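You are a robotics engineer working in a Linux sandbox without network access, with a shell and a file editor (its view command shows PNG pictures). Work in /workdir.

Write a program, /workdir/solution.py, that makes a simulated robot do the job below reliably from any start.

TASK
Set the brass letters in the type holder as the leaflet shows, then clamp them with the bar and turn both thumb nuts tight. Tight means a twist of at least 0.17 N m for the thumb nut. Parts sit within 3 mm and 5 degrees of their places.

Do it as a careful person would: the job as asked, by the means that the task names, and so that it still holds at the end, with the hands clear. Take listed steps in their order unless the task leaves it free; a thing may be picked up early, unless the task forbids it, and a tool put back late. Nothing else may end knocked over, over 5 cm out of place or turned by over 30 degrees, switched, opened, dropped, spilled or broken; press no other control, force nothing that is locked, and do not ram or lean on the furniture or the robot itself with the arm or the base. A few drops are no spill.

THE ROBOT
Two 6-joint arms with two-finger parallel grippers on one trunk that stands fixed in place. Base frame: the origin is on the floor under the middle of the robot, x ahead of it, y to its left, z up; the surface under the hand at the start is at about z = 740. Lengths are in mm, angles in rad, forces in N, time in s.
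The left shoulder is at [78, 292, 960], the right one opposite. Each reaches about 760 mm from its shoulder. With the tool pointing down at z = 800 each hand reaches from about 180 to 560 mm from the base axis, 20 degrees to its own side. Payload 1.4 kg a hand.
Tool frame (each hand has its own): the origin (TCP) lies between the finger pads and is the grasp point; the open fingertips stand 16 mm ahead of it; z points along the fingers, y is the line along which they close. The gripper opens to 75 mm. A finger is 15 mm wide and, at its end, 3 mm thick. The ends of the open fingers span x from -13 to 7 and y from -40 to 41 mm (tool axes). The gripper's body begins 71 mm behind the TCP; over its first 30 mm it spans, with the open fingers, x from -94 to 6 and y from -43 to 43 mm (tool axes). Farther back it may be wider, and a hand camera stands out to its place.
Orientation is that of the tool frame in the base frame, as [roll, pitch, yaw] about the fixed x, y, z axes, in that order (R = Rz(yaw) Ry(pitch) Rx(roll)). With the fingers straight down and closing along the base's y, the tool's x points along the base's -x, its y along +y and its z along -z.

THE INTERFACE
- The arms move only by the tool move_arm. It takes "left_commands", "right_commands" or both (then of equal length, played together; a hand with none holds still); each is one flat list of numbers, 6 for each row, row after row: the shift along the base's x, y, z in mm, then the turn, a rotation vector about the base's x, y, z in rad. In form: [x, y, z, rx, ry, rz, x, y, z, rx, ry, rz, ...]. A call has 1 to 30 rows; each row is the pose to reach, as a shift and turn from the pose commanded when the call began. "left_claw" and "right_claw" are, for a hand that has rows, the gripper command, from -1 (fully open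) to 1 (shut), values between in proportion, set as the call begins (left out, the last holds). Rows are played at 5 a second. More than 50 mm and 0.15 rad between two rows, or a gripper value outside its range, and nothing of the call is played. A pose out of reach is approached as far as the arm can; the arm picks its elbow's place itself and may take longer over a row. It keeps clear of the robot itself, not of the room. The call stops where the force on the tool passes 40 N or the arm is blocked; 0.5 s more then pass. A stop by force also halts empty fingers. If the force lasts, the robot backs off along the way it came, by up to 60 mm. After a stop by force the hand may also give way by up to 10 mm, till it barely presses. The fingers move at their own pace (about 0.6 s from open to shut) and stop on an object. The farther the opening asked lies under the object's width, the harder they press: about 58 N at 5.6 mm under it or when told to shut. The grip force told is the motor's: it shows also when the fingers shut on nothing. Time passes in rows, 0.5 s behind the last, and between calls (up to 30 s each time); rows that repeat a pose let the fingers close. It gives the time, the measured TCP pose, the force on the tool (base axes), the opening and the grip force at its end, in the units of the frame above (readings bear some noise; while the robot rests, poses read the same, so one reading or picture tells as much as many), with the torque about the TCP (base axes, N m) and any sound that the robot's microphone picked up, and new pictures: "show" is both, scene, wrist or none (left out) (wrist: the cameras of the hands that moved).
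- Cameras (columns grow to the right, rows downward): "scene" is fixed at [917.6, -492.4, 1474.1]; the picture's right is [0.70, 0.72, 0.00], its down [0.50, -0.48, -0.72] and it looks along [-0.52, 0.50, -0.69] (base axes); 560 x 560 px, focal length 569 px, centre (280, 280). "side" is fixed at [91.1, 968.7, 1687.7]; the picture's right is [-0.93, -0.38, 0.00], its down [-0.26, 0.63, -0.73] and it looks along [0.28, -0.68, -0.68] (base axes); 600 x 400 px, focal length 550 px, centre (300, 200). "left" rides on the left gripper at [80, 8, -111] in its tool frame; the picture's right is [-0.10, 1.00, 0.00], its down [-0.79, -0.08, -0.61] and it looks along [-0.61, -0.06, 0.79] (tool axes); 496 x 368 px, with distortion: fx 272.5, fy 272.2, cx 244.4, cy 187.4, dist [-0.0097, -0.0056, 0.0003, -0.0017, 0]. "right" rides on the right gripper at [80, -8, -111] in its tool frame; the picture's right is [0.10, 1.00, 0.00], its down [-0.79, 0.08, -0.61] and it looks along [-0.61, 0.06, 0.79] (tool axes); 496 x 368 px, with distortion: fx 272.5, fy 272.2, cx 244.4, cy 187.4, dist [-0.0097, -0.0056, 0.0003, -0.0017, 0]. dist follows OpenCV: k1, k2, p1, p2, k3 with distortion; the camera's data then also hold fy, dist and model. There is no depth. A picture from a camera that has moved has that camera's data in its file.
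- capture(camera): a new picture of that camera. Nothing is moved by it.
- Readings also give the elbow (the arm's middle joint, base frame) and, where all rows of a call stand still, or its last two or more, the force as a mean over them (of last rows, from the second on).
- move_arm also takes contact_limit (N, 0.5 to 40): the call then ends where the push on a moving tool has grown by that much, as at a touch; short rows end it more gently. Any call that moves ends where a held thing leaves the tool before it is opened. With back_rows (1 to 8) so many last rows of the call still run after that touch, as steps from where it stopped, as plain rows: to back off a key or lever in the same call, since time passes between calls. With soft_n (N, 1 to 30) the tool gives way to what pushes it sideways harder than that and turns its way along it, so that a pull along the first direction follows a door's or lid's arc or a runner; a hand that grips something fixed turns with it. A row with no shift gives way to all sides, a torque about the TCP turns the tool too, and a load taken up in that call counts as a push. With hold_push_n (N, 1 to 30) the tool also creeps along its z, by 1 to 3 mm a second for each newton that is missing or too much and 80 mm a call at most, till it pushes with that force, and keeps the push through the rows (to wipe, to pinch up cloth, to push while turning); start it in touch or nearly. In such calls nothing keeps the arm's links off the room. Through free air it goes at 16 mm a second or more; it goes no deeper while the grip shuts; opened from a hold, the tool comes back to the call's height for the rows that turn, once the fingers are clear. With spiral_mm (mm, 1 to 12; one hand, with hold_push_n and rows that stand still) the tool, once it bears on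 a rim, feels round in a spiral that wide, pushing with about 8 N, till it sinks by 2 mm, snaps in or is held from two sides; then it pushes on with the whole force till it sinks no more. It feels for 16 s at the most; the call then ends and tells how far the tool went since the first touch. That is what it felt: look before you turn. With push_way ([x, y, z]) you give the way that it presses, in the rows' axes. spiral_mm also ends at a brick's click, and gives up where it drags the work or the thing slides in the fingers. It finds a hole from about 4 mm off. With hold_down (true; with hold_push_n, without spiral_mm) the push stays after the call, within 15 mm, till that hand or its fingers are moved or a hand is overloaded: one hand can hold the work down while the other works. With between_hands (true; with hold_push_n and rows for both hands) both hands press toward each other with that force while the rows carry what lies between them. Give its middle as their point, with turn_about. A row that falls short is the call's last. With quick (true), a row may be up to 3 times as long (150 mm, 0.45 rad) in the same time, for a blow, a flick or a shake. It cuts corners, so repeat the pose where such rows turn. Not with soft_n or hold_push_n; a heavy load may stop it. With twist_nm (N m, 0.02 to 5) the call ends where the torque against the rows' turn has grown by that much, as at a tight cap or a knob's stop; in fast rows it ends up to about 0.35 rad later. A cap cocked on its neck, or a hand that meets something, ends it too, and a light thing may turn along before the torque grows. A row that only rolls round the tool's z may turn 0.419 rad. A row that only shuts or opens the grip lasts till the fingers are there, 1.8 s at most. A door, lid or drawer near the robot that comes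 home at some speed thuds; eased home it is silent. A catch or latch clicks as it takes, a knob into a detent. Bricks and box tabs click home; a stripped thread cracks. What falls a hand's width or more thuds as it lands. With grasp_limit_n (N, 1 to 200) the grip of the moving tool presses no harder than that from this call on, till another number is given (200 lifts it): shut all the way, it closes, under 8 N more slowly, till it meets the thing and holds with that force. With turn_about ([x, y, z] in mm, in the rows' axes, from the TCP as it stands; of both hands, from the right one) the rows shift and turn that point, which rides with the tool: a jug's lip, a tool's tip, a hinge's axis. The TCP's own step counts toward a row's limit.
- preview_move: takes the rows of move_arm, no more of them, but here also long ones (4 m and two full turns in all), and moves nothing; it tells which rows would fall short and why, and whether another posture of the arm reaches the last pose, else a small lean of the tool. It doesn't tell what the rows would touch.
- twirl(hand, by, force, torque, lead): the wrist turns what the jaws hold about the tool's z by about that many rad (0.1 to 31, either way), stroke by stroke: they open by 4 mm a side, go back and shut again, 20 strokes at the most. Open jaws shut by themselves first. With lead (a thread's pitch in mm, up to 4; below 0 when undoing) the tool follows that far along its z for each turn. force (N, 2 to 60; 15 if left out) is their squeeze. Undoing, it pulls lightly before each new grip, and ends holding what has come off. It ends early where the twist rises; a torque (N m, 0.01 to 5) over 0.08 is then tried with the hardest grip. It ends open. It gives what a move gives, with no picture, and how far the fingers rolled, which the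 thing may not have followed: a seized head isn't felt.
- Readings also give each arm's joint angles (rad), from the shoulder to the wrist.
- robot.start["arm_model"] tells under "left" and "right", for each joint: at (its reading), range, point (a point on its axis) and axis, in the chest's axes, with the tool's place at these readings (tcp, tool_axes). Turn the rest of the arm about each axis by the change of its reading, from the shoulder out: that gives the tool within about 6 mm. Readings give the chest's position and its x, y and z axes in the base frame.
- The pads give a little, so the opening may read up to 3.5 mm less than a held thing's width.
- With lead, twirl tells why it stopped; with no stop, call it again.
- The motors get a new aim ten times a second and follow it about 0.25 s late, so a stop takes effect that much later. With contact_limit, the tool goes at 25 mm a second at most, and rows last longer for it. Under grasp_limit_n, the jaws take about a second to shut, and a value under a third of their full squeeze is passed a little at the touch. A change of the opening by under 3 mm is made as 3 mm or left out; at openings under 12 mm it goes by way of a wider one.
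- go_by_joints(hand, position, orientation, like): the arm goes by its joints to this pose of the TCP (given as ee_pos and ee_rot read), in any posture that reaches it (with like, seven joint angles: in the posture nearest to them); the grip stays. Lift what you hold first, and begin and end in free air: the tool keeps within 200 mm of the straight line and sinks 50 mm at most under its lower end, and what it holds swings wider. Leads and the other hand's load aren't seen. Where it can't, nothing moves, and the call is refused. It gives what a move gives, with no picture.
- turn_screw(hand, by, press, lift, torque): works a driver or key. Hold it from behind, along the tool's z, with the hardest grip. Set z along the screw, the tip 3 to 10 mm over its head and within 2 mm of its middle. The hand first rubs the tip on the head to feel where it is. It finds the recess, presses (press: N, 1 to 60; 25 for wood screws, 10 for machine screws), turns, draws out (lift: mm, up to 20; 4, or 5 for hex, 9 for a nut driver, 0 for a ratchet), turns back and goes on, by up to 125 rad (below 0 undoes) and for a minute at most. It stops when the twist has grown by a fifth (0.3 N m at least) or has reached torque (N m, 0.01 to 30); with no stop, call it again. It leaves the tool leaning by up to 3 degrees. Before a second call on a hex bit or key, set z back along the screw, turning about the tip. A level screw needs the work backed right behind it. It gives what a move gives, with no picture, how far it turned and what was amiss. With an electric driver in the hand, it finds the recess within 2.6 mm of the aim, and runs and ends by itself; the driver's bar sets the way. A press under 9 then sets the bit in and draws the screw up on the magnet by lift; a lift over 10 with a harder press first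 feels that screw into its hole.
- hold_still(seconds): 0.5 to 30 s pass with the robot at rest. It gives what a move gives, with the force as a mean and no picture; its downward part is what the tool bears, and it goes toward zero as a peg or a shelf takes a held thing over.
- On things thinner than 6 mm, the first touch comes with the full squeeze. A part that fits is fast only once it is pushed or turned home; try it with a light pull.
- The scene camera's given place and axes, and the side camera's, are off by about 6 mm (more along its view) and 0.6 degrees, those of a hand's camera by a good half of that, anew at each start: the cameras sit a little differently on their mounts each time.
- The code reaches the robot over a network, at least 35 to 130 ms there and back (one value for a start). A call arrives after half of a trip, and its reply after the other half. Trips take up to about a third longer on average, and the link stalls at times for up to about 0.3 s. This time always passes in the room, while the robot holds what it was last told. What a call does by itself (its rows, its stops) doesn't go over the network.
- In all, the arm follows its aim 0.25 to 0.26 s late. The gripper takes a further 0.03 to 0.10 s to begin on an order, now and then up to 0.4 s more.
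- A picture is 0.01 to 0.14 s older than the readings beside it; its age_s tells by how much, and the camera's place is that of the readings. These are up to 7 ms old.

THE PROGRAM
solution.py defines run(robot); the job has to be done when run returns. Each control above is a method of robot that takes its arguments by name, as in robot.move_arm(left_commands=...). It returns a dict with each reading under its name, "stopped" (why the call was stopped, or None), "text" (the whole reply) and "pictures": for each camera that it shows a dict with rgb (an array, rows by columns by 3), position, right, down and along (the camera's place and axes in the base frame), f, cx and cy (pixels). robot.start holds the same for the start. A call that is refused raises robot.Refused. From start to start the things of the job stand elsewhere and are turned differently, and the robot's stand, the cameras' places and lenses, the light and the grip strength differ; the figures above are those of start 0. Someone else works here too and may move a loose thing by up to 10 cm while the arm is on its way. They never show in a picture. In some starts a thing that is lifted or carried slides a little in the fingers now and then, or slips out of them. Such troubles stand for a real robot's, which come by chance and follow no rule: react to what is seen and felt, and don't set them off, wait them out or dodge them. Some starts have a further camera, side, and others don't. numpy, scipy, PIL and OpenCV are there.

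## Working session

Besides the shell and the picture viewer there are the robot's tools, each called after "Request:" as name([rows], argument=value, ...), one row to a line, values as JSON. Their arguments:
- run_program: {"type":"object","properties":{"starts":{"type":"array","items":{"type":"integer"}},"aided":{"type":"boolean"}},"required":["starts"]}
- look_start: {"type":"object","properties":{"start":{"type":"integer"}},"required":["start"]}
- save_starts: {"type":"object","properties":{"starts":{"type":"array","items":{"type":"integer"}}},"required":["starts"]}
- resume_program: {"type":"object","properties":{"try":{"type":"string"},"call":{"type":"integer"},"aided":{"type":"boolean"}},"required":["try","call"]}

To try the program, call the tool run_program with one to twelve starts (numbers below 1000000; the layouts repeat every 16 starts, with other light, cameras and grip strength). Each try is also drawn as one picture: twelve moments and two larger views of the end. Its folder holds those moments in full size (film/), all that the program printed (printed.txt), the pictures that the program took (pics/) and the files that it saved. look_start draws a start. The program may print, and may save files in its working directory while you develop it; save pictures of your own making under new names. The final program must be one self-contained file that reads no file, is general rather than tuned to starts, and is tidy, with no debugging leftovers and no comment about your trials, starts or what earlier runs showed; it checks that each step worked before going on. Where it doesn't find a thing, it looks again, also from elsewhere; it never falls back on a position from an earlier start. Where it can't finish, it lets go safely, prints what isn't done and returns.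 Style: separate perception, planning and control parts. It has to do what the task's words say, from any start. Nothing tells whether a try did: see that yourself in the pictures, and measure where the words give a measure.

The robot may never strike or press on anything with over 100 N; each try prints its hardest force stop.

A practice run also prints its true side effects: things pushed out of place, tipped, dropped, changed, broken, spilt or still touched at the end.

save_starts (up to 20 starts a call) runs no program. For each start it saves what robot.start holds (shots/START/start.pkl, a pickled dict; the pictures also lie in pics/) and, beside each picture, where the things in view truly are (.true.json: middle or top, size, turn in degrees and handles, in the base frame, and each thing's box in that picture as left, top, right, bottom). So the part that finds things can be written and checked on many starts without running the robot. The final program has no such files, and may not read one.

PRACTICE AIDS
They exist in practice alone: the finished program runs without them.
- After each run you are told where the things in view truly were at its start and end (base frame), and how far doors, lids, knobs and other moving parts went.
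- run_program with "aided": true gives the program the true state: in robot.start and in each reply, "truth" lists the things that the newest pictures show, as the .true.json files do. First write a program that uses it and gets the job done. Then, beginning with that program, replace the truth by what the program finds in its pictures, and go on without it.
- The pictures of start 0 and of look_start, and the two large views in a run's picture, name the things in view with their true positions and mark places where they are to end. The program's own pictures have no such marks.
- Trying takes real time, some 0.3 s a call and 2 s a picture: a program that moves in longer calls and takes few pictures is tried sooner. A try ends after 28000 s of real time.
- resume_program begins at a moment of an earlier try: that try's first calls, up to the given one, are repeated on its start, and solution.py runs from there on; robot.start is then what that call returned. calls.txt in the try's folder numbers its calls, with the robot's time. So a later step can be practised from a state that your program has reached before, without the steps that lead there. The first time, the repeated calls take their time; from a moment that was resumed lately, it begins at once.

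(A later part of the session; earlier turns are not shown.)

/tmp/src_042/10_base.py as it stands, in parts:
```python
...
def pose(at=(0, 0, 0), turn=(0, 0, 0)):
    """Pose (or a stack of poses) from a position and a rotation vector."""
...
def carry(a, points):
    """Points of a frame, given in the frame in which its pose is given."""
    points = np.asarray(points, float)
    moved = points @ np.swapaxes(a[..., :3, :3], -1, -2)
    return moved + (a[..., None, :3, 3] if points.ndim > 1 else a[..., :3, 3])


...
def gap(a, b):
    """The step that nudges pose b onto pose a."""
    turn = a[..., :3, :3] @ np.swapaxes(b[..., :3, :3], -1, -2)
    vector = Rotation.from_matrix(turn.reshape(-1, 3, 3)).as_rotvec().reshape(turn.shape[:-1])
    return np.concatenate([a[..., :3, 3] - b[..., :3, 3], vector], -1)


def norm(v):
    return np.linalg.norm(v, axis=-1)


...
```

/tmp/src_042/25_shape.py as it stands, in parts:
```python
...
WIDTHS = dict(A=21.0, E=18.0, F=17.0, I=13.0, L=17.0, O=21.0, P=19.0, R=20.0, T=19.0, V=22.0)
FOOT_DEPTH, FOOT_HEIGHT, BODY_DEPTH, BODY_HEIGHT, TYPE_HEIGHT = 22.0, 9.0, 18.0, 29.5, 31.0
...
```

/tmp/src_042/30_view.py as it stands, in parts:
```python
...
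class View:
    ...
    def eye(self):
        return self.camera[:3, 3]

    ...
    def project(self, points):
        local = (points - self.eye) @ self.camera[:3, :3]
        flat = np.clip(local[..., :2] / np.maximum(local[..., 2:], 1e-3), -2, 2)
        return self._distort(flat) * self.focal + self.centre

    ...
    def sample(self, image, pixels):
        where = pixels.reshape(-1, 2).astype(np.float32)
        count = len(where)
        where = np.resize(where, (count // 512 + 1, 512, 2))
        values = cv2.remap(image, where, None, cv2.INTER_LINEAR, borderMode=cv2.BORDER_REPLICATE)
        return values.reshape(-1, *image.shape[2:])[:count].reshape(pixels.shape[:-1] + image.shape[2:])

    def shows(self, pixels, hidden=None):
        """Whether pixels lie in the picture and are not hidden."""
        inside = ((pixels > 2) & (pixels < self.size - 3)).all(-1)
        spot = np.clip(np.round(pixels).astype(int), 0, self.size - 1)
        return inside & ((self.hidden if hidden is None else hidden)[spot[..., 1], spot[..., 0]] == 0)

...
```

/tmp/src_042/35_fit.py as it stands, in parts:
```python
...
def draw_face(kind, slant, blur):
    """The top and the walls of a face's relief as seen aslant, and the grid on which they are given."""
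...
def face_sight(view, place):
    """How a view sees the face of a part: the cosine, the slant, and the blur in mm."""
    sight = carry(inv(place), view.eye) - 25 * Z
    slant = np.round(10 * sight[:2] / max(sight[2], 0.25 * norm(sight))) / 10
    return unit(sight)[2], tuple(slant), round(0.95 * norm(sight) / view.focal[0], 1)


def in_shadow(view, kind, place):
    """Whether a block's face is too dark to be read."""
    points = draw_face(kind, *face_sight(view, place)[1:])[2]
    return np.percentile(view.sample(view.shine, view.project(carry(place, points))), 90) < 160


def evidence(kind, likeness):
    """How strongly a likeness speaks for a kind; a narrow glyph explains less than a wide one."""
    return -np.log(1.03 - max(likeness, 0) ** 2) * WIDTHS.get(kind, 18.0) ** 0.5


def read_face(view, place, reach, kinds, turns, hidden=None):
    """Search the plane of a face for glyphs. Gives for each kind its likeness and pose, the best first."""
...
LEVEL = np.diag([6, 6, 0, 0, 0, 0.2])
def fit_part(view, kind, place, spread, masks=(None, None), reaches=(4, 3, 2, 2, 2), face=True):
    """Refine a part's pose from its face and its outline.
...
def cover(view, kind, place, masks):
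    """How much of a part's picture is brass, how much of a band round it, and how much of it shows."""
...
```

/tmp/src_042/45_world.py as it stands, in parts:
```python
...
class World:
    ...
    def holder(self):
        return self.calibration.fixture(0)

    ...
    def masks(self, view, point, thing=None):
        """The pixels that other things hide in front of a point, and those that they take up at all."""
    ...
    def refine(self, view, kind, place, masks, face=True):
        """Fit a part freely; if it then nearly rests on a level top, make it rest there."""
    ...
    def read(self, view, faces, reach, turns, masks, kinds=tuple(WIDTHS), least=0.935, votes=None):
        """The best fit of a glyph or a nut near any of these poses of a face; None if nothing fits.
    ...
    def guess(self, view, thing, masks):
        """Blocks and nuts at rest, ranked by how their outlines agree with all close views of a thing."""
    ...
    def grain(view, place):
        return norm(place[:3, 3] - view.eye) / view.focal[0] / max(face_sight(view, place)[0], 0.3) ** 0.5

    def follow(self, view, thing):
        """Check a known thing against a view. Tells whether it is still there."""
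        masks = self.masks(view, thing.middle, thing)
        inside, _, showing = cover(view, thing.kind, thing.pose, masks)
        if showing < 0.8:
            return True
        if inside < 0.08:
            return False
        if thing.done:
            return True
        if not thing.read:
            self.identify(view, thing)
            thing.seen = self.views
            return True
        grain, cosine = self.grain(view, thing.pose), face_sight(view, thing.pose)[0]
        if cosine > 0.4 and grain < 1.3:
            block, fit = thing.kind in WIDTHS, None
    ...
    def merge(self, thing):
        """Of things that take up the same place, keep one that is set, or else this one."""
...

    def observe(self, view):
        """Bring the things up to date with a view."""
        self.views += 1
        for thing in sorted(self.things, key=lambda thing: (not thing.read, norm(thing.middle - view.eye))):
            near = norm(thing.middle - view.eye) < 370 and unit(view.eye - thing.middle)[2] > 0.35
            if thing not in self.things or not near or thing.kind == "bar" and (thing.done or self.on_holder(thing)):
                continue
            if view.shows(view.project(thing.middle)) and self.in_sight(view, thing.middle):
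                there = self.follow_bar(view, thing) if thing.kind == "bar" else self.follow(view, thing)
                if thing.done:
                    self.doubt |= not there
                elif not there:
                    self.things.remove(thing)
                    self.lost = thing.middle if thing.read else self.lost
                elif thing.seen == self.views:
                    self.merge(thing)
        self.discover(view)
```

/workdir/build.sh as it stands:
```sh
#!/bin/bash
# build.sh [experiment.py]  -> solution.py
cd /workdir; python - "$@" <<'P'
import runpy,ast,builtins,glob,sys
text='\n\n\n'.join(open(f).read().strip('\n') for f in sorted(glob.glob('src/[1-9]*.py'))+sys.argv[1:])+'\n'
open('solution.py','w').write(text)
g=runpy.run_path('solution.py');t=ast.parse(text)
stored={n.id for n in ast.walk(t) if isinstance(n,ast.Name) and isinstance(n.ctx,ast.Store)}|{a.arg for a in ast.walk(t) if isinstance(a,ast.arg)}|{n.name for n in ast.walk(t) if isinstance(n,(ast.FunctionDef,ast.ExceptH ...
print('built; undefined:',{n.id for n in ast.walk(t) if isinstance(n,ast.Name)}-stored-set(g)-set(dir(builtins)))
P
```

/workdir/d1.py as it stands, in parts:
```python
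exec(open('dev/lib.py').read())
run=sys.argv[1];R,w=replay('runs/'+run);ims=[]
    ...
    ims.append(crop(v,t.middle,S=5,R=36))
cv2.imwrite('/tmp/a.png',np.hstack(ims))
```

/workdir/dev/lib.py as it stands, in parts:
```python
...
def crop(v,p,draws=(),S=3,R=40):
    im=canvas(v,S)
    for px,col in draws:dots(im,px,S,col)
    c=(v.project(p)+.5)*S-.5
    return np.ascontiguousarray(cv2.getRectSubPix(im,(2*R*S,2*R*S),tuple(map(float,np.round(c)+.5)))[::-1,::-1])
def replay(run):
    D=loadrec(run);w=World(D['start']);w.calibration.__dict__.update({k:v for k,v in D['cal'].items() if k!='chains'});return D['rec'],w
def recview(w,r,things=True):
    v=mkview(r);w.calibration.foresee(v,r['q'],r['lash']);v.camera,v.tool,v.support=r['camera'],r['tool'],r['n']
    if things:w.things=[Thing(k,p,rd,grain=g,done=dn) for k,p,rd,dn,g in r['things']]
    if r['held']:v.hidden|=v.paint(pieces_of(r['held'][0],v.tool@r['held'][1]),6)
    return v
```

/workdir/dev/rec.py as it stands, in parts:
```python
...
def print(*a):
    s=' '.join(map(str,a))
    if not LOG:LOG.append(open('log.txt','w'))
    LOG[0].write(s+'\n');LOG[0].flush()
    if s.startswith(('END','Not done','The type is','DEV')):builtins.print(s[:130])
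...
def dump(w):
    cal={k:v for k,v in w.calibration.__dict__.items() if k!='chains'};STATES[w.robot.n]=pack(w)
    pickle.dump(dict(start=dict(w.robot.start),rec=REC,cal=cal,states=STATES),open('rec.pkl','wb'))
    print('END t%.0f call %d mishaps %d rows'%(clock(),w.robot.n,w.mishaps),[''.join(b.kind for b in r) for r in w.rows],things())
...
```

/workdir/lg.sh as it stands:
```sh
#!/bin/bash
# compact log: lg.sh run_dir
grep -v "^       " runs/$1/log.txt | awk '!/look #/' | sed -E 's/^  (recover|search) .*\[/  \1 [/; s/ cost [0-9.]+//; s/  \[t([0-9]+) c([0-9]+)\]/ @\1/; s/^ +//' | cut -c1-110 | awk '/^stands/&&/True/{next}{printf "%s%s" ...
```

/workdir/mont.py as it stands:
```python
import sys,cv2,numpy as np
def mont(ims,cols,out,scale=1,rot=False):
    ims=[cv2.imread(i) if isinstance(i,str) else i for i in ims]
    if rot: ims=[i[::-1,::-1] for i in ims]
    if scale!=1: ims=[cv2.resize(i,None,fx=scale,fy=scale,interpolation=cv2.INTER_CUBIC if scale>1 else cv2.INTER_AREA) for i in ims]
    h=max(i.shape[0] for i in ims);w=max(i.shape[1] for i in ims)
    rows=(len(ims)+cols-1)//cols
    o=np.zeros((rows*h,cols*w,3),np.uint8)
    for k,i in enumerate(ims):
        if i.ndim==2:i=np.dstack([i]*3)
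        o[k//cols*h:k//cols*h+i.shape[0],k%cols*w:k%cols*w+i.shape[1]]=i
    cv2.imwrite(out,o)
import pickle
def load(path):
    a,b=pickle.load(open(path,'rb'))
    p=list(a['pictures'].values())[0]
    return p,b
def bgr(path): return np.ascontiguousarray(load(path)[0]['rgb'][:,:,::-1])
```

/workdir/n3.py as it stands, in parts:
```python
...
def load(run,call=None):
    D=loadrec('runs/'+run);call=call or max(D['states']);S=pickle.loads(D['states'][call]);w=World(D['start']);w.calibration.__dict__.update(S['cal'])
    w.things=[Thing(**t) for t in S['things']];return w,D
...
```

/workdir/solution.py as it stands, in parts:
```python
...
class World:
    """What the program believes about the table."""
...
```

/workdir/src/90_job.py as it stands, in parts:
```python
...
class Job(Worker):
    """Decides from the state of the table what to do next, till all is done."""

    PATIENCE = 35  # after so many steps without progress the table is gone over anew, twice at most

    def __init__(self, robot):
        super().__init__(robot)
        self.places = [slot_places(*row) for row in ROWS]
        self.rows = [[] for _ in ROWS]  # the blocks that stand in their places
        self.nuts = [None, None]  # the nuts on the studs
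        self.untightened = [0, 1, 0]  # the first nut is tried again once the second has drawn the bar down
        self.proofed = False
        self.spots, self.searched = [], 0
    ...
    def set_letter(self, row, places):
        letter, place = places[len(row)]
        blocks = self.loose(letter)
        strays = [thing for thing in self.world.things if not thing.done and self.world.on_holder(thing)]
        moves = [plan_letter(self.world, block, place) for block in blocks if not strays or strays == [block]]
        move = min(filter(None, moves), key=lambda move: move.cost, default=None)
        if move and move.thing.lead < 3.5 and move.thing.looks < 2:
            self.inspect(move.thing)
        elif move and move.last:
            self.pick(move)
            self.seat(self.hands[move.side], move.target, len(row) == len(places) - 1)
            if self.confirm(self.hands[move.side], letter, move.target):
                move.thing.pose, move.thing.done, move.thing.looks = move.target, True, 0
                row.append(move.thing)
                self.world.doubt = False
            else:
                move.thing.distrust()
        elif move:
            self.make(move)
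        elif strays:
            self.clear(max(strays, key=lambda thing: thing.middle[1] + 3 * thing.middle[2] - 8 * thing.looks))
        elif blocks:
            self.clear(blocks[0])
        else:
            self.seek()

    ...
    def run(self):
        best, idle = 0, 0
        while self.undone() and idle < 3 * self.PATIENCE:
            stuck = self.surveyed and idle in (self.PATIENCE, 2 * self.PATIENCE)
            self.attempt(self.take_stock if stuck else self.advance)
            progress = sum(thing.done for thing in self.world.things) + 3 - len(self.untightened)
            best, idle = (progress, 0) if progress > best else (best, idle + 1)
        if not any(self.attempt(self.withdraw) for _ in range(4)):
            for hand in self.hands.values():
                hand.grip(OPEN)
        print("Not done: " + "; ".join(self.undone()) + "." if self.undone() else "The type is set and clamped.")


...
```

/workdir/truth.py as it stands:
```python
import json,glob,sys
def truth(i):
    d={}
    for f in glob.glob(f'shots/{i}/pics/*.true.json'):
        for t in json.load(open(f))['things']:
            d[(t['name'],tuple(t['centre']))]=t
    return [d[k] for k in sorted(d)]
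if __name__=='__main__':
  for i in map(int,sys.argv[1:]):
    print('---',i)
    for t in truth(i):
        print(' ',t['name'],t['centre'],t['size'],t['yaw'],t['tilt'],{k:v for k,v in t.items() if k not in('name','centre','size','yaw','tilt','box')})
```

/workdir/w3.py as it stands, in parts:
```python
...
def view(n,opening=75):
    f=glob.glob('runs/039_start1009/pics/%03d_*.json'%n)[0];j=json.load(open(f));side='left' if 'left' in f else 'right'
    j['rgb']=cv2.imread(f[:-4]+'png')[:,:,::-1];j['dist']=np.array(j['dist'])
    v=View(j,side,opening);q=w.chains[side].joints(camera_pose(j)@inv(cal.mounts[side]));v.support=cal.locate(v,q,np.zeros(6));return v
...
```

```bash
cd /workdir && python - <<'P'
exec(open('dev/lib.py').read())
R,w=replay('runs/046_start1021')
for n in (128,129,130,131,132,134):
    print(n,[(k,p[:3,3].round().tolist(),rd,dn) for k,p,rd,dn,g in R[n]['things'] if abs(p[0,3]-395)<40 and abs(p[1,3]+80)<90])
v=recview(w,R[129]);t=[t for t in w.things if t.kind=='O'][0];m=w.masks(v,t.middle,t)
print(cover(v,'O',t.pose,m),w.grain(v,t.pose),face_sight(v,t.pose)[0],in_shadow(v,'O',t.pose))
for k,s,p in read_face(v,t.pose,6,('O',),[0],m[0]):
    f=w.refine(v,k,p,m);print(k,s,f.face,f.outline,cover(v,k,f.pose,m),gap(f.pose,t.pose))
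P
for s in 49 57; do echo "== $s"; ./lg.sh 046_start$s | grep -v "^sank\|^turn\|^nut_h\|^bar end\|^locate\|^close_in\|^preview" | sed -E 's/search \[t[0-9]+ c[0-9]+\]/S/' | tr '\n' '|' | cut -c1-2600; echo; done
```

```text
128 [('O', [394.0, -127.0, 748.0], True, False)]
129 [('O', [394.0, -127.0, 748.0], True, False)]
130 []
131 []
132 [('O', [395.0, -127.0, 748.0], True, False)]
134 [('O', [395.0, -127.0, 748.0], True, False), ('R', [394.0, -107.0, 748.0], True, True)]
(np.float64(0.12871044070221657), np.float64(0.026394533706923663), np.float64(1.0)) 0.7431919058061799 0.9974426908716891 False
O 0.9492552876472473 0.9836010208831487 0.10771740116716913 (np.float64(0.13754410754608362), np.float64(0.0017010899598166446), np.float64(1.0)) [ 0.29  1.06  0.03 -0.01  0.01  0.02]
== 49
take_stock  @75|inspect lump?(177,232,753) @100; inspect V?(179,232,751 t90) @113; inspect L?(179,231,748 t90) @121; survey done t168 [ 385.9  -55.6   -0.   351.4  233.6   -0.   354.  -345.6   -0. ]|L!(315,151,763) F!(383,168,763) E(350,219,763) P!(254,236,763) R!(455,174,763) O!(271,304,763) E!(351,341,763)|pick O!(271,304,763) left w18 last @168; seat O @192|pick R!(387,-270,763) right w18 last @215; seat R @237|pick R!(453,-271,763) right w18 last @261; seat R @274|pick A!(241,191,763) left w18 last @298; seat A @319|pick V!(258,-270,763) right w18 last @342; seat V @362|pick E(350,219,763) left w18 last @386; seat E @408|stands E False 0.83 [1.  0.1] 0.0|pick L!(220,154,763) right w18 last @435; seat L @459|pick A(504,354,755) left w21  @487; Trying again: the A is not as it was.; recover [t500 c301]; inspect nut?(503,355,745) @507; pick A!(504,354,755) left w21  @510; put [255.  -0. 740.] tilt 0 @521|pick A!(253,2,755) right w18 last @536; seat A @562|pick T(185,-337,755) right w19  @585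; Trying again: the right arm stopped: out of reach.; recover [t594 c362]; pick T!(185,-335,755) right w19  @602; put [ 255. -160.  740.] tilt 0 @614|pick T!(254,-161,755) right w18 last @626; seat T @638|pick E!(351,341,763) left w18  @662; close_in [-3.4  0.5 -0.2] x1 [0.2 1.6 1.6]|put [255.   0. 740.] tilt 0 @683|pick E!(256,-2,755) right w18 last @699; seat E @720|pick L!(316,151,763) right w18 last @748; seat L @762|pick I!(215,300,763) left w13  @792; preview: left hand would fall short: row 17, 18 (row 17: the arm woul ... (row 17: the arm would meet the robo|Trying again: the left arm finds no way there.; recover [t801 c496]; pick I!(215,300,763) left w13  @807; preview: left hand would fall short: row 16, 17 (row 16: the arm woul ... (row 16: the arm would meet the robo|Trying again: the left arm finds no way there.; recover [t807 c503]; break_free left [296.5 422.1 960.1] @810|pick I!(215,300,763) left w13  @821; preview: left hand would fall short: row 22, 23 (row 22: the arm woul ... (row 22: the arm would meet the robo|Trying again: the left arm finds no way there.; recover [t821 c513]; break_free left [341.8 423.2 993.3] @824|pick I!(215,300,763) left w13  @830; preview: left hand would fall short: row 25, 26 (row 25: the arm woul ... (row 25: the arm would meet the robo|Trying again: the left arm finds no way there.; recover [t830 c522]; break_free left [ 369.4  408.5 1019.4] @832|pick I!(215,300,763) left w13  @844; preview: left hand would fall short: row 23, 24 (row 23: the arm woul ... (row 23: the arm would meet the robo|Trying again: the left arm

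== 57
take_stock  @79|inspect lump?(526,232,753) @104; inspect I?(532,237,750 t96) @115; inspect I?(532,237,750 t96) @120; survey done t161 [ 375.1 -161.1   -0.   342.3  129.7   -0.1  340.4 -450.9   -0. ]|R!(302,73,763) F!(372,63,763) A(301,144,763) E!(409,70,763) P(245,136,763) E(365,155,763) O!(452,22,763) E(485|pick O!(452,22,763) right w18 last @161; seat O @181|pick R!(439,-377,763) right w18 last @206; seat R @216|pick R!(375,-376,763) right w18 last @239; seat R @250|pick A(301,144,763) right w18 last @275; seat A @288|pick V!(296,-600,755) right w18 last @310; seat V @326|pick E!(366,154,763) left w18 last @351; seat E @370|pick L(211,135,763) right w18 last @399; seat L @425|pick A!(424,216,763) left w18 last @460; seat A @478|pick T!(310,-375,763) right w18 last @507; seat T @528|pick E!(410,70,763) left w18 last @550; seat E @570|pick L!(196,94,763) left w17  @592; put [255. -40. 740.] tilt 0 @609|pick L!(257,-40,755) right w18 last @622; seat L @645|S|S|S|S|S|S|inspect E(485,85,755) @687; inspect lump?(482,83,761) @702; S|S|S|S|S|S|S|inspect lump?(592,287,753) @733; inspect I?(594,287,750 t96) @738; inspect I?(595,287,750 t96) @743; pick I?(595,287,750 t96) left w13  @749; shut to 12.4|put [412.5 145.5 759.8] tilt 96 @768|inspect I?(413,156,758 t96) @783; inspect I?(413,157,758 t96) @787; inspect I?(414,160,758 t96) @796; pick I?(414,160,758 t96) left w13 last @799; shut to 12.1|put [355. 160. 748.] tilt 0 @812|pick I!(356,158,763) left w18 last @829; seat I @843|pick E!(481,82,763) left w18 last @865; seat E @880|pick R!(303,73,763) right w18 last @902; seat R @926|proofread  @951|stands O False nan [0. 0.] 0.0|stands O False nan [0. 0.] 0.0|pick bar(339,-526,760) right w21 last @974; lay_bar  @986|pick nut!(348,-441,753) right w24 last @1021; start_nut right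 180 @1034|is_caught False|pull_tight 0.27 read 0.03 0.00 -0.04 0.06 0.01 0.06 0.15 0.17 0.22 0.24 0.27 tilt 0 angle 180|pick nut!(223,-437,753) right w24 last @1354; start_nut right 180 @1370|pull_tight 0.09 read 0.05 0.03 0.02 0.03 0.02 -0.01 0.00 0.04 0.02 0.08 0.05 0.05 -0.02 0.04 tilt 0 angle 180|pull_tight 0.34 read 0.02 0.08 0.05 0.05 -0.02 0.04 -0.01 -0.04 -0.02 0.15 0.16 0.18 0.23 0.32 tilt 0 angle 18|pull_tight 0.39 read -0.02 0.04 -0.01 -0.04 -0.02 0.15 0.16 0.18 0.23 0.32 -0.01 0.02 -0.02 0.39 tilt 0 angle |The type is set and clamped.|END t1794 call 1015 mishaps 0 rows ['ORRAVEL', 'ATELIER'] F!(372,63,763) P!(246,135,763)|
```

```bash
cd /workdir && python - <<'P'
exec(open('dev/lib.py').read())
R,w=replay('runs/046_start1021');ims=[]
for n in (128,129,131):
    v=recview(w,R[n]);p=np.array([394,-127,770.])
    ims.append(crop(v,p,S=5,R=36));
    if n==129:
        c=v.project(p).round().astype(int);print(v.rgb[c[1],c[0]-12:c[0]+13:2].round().astype(int).tolist());print(v.brass[c[1],c[0]-12:c[0]+13:2]);print(cv2.imdecode(R[n]['png'],1)[c[1],c[0]-12:c[0]+13:2].tolist())
cv2.imwrite('/tmp/a.png',np.hstack(ims))
P
```

```text
[[170, 174, 172], [211, 221, 229], [206, 217, 225], [148, 149, 148], [94, 84, 70], [91, 79, 66], [91, 79, 68], [90, 79, 67], [90, 78, 66], [92, 81, 68], [126, 121, 115], [194, 203, 209], [212, 225, 236]]
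[0.   0.   0.   0.   0.03 0.   0.   0.   0.   0.   0.   0.   0.  ]
[[184, 179, 167], [225, 223, 218], [220, 219, 215], [156, 148, 140], [97, 81, 62], [95, 78, 62], [97, 80, 65], [95, 78, 62], [95, 77, 62], [96, 80, 62], [130, 117, 105], [210, 207, 202], [224, 225, 222]]
```

View /tmp/a.png

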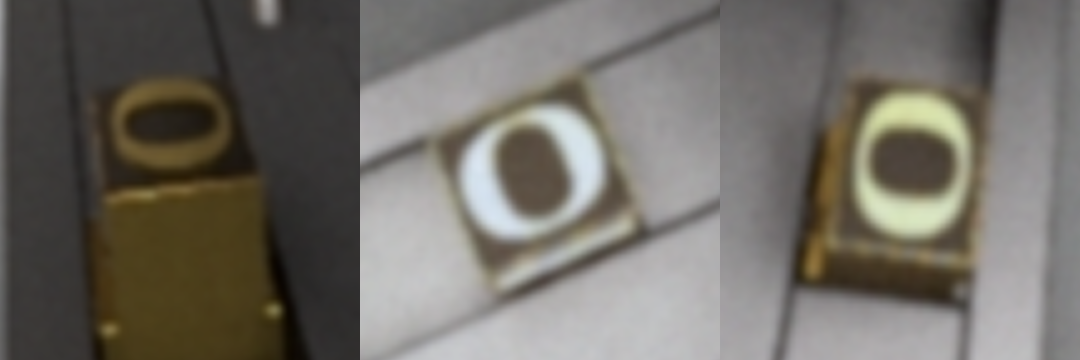

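```bash
cd /workdir && PYTHONPATH=. python - <<'P'
from dev.ed import *
sub('src/45_world.py','''        if inside < 0.08:
            return False
''','''        if inside < 0.2 and thing.read and fit_part(view, thing.kind, thing.pose, LEVEL, masks, (2, 2, 2)).face > 0.93:
            return True  # the lamp's reflection bleaches the brass
        if inside < 0.08:
            return False
''')
sub('src/45_world.py','''    def observe(self, view):
''','''    def note_set(self, block, letter, place):
        """Take note that a block stands in its place, whatever was thought to be there."""
        block.kind, block.pose, block.looks = letter, place, 0
        self.things = [thing for thing in self.things if thing is not block] + [block]
        self.merge(block)
        block.done, self.doubt = True, False

    def observe(self, view):
''')
sub('src/90_job.py','''                move.thing.pose, move.thing.done, move.thing.looks = move.target, True, 0
                row.append(move.thing)
                self.world.doubt = False
''','''                self.world.note_set(move.thing, letter, move.target)
                row.append(move.thing)
''')
sub('src/90_job.py','''    PATIENCE = 35  # after so many steps without progress the table is gone over anew, twice at most
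''','''    PATIENCE = 40  # after so many steps without progress the table is gone over anew, three times at most
''')
sub('src/90_job.py','''idle < 3 * self.PATIENCE:
            stuck = self.surveyed and idle in (self.PATIENCE, 2 * self.PATIENCE)
''','''idle < 4 * self.PATIENCE:
            stuck = self.surveyed and idle and idle % self.PATIENCE == 0
''')
P
python - <<'P'
exec(open('/workdir/dev/lib.py').read())
R,w=replay('/workdir/runs/046_start1021')
v=recview(w,R[129]);t=[t for t in w.things if t.kind=='O'][0];t.sure=True;print(w.follow(v,t))
P
nproc; cat truth.py | head -30; ls runs | grep -E "^(037|046|040|036|035)" | tr '\n' ' '
```

```text
True
2
import json,glob,sys
def truth(i):
    d={}
    for f in glob.glob(f'shots/{i}/pics/*.true.json'):
        for t in json.load(open(f))['things']:
            d[(t['name'],tuple(t['centre']))]=t
    return [d[k] for k in sorted(d)]
if __name__=='__main__':
  for i in map(int,sys.argv[1:]):
    print('---',i)
    for t in truth(i):
        print(' ',t['name'],t['centre'],t['size'],t['yaw'],t['tilt'],{k:v for k,v in t.items() if k not in('name','centre','size','yaw','tilt','box')})
035_start34 036_start34 037_start30 037_start31 037_start34 037_start38 037_start39 037_start40 037_start41 037_start42 037_start43 037_start44 037_start45 037_start46 040_start1009 046_start1021 046_start47 046_start48 046_start49 046_start50 046_start51 046_start52 046_start53 046_start54 046_start55 046_start56 046_start57 
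```

```bash
cd /workdir && cat > d2.py <<'E'
exec(open('dev/lib.py').read())
def alt(view,kind,place,hidden):
    cosine,slant,blur=face_sight(view,place)
    if cosine<.25:return (0,0,0)
    top,walls,local=draw_face(kind,slant,blur);blur/=cosine**.5
    inset=np.c_[local[:,:2]-local[0,:2],local[-1,:2]-local[:,:2]]
    rim=np.exp(-.5*((inset+.5)/(blur+.2))**2)
    px=view.project(carry(place,local));seen=view.shows(px,hidden)
    if seen.mean()<.65:return (0,0,0)
    top,walls,rim,px=(a[seen] for a in (top.ravel(),walls.ravel(),rim,px))
    val=view.sample(view.shine,px).astype(float)
    g=np.linalg.lstsq(np.c_[top,walls,top**0,rim],val,rcond=1e-3)[0]
    shade=top+walls*np.clip(g[1]/max(g[0],1),0,.9)
    c=lambda a,b:float(np.corrcoef(a,b)[0,1])
    v2=val-rim@np.maximum(g[3:],0)
    k=np.argmax(g[3:]);keep=rim[:,k]<.15
    return c(shade,v2),c(shade[keep],val[keep]) if keep.sum()>20 else 0,np.percentile(val,90)
out=[]
for run in sys.argv[2:]:
    R,w=replay(run);lay=int(run.split('start')[1])%16
    T=truth(lay);H=[t for t in T if 'holder' in t['name']][0];M=w.holder@pose((-H['centre'][0],-H['centre'][1],-740))
    L=[(t['name'].split()[1].upper(),carry(M,t['centre']),t['tilt']) for t in T if 'letter' in t['name']]
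    for n,r in enumerate(R):
        if 'camera' not in r or r['held']:continue
        if not any(not rd and k!='bar' for k,p,rd,dn,g in r['things']):continue
        v=recview(w,r)
        for t in list(w.things):
            if t.read or norm(t.middle-v.eye)>240 or not v.shows(v.project(t.middle)):continue
            tl=min(L,key=lambda l:norm((l[1]-t.middle)[:2]))
            if norm((tl[1]-t.middle)[:2])>22 or tl[2]<45:continue
            masks=w.masks(v,t.middle,t);G=w.guess(v,t,masks)
            ends=[p@e for _,k,p in G[:4] if k!='nut' and abs(p[2,2])<.5 for e in (np.eye(4),pose(BODY_HEIGHT*Z,np.pi*X))]
            gs=[g for p in ends if face_sight(v,p)[0]>.35 for g in read_face(v,p,8,tuple(WIDTHS),np.arange(4)*np.pi/2,masks[0])[:4] if g[1]>.55]
            F=[w.refine(v,k,q,masks) for k,_,q in gs]
            rows=[dict(kind=f.kind,face=f.face,outline=f.outline,cover=cover(v,f.kind,f.pose,masks)[0],grain=w.grain(v,f.pose),alt=alt(v,f.kind,f.pose,masks[0]),pose=f.pose) for f in F if f.face>0]
            out.append(dict(run=run,n=n,true=tl[0],rows=rows,crop=crop(v,t.middle,S=2,R=36)))
    print(run,len(out),flush=True)
pickle.dump(out,open(sys.argv[1],'wb'))
E
(OMP_NUM_THREADS=1 timeout 560 python d2.py /tmp/f1.pkl runs/046_start* > /tmp/f1.log 2>&1 &) ; OMP_NUM_THREADS=1 timeout 560 python d2.py /tmp/f2.pkl runs/037_start* runs/040_start1009 runs/045_start1021 > /tmp/f2.log 2>&1; sleep 10; tail -n 2 /tmp/f1.log /tmp/f2.log
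```

```text
==> /tmp/f1.log <==
runs/046_start56 121
runs/046_start57 124

==> /tmp/f2.log <==
runs/040_start1009 114
runs/045_start1021 136
```

```bash
cd /workdir && cat > d3.py <<'E'
exec(open('dev/lib.py').read())
O=pickle.load(open('/tmp/f1.pkl','rb'))+pickle.load(open('/tmp/f2.pkl','rb'))
def best(o,key):
    rows=[r for r in o['rows'] if r['cover']>.15 and not r['outline']<.15]
    return max(rows,key=lambda r:evidence(r['kind'],key(r)),default=None)
for name,key in (('plain',lambda r:r['face']),('norim',lambda r:r['alt'][0]),('cut',lambda r:r['alt'][1])):
    print(name)
    for th in (.8,.85,.895,.935):
        res={'ok':0,'AV':0,'bad':[]}
        for i,o in enumerate(O):
            rows=[r for r in o['rows'] if r['cover']>.15 and r['outline']>.7 and r['grain']<1.25 and key(r)>th]
            if not rows:continue
            r=max(rows,key=lambda r:evidence(r['kind'],key(r)))
            if r['kind']==o['true']:res['ok']+=1
            elif {r['kind'],o['true']}=={'A','V'}:res['AV']+=1
            else:res['bad'].append('%d:%s>%s'%(i,o['true'],r['kind']))
        print('  ',th,res)
print(len(O))
E
python d3.py
```

```text
plain
   0.8 {'ok': 11, 'AV': 0, 'bad': ['100:E>L', '128:E>I', '224:E>I', '226:E>I', '227:E>L']}
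   0.85 {'ok': 8, 'AV': 0, 'bad': ['224:E>I', '226:E>I']}
   0.895 {'ok': 8, 'AV': 0, 'bad': []}
   0.935 {'ok': 4, 'AV': 0, 'bad': []}
norim
   0.8 {'ok': 22, 'AV': 0, 'bad': ['100:E>L', '128:E>I', '130:E>I', '224:E>I', '226:E>I', '227:E>I']}
   0.85 {'ok': 17, 'AV': 0, 'bad': ['128:E>I', '130:E>I', '224:E>I', '226:E>I', '227:E>I']}
   0.895 {'ok': 14, 'AV': 0, 'bad': ['128:E>I', '130:E>I', '224:E>I', '226:E>I', '227:E>I']}
   0.935 {'ok': 8, 'AV': 0, 'bad': ['226:E>I']}
cut
   0.8 {'ok': 19, 'AV': 1, 'bad': ['100:E>L', '128:E>L', '130:E>I', '224:E>I', '226:E>I', '227:E>I']}
   0.85 {'ok': 14, 'AV': 0, 'bad': ['130:E>I', '224:E>I', '226:E>I', '227:E>I']}
   0.895 {'ok': 9, 'AV': 0, 'bad': ['130:E>I']}
   0.935 {'ok': 8, 'AV': 0, 'bad': []}
260
```

```bash
cd /workdir && cat > d4.py <<'E'
exec(open('dev/lib.py').read())
O=pickle.load(open('/tmp/f1.pkl','rb'))+pickle.load(open('/tmp/f2.pkl','rb'))
ims=[]
for i,o in enumerate(O):
    rows=[r for r in o['rows'] if r['kind']==o['true'] or {r['kind'],o['true']}=={'A','V'}]
    if not rows:continue
    r=max(rows,key=lambda r:r['alt'][0])
    if r['alt'][0]<.72:continue
    im=np.ascontiguousarray(cv2.resize(o['crop'][12:-12,12:-12],None,fx=1.1,fy=1.1))
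    cv2.putText(im,'%d %s %.2f %.2f'%(i,o['true'],r['face'],r['alt'][0]),(1,11),0,.38,(0,255,0));cv2.putText(im,'o%.2f g%.2f s%d'%(r['outline'],r['grain'],r['alt'][2]),(1,128),0,.38,(0,255,255));ims.append(im)
print(len(ims))
while len(ims)%10:ims.append(0*ims[0])
cv2.imwrite('/tmp/a.png',np.vstack([np.hstack(ims[i:i+10]) for i in range(0,len(ims),10)]))
E
python d4.py
```

```text
47
```

View /tmp/a.png

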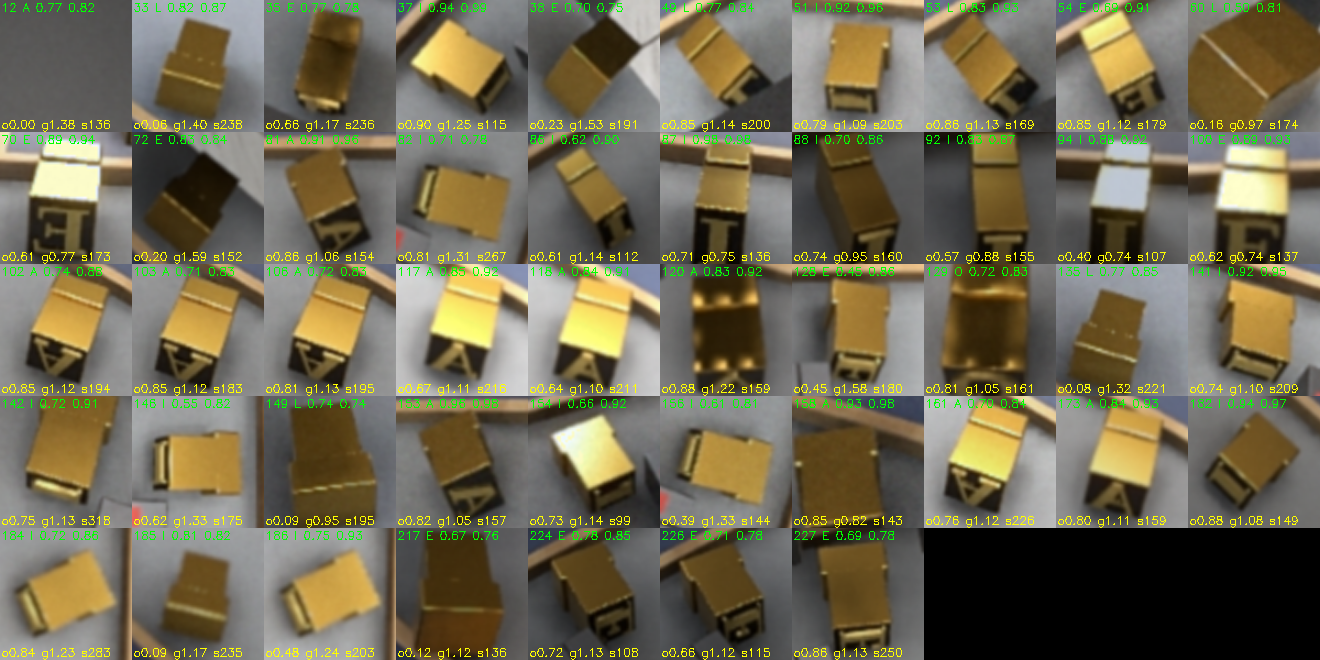

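```bash
cd /workdir
./build.sh dev/rec.py e4.py && python -m py_compile solution.py && tail -1 solution.py; df -h /workdir | tail -1
```

```text
built; undefined: set()
def run(robot):go(Job(Proxy(robot)))
/dev/vda        252G   13G   69G  16% /
```

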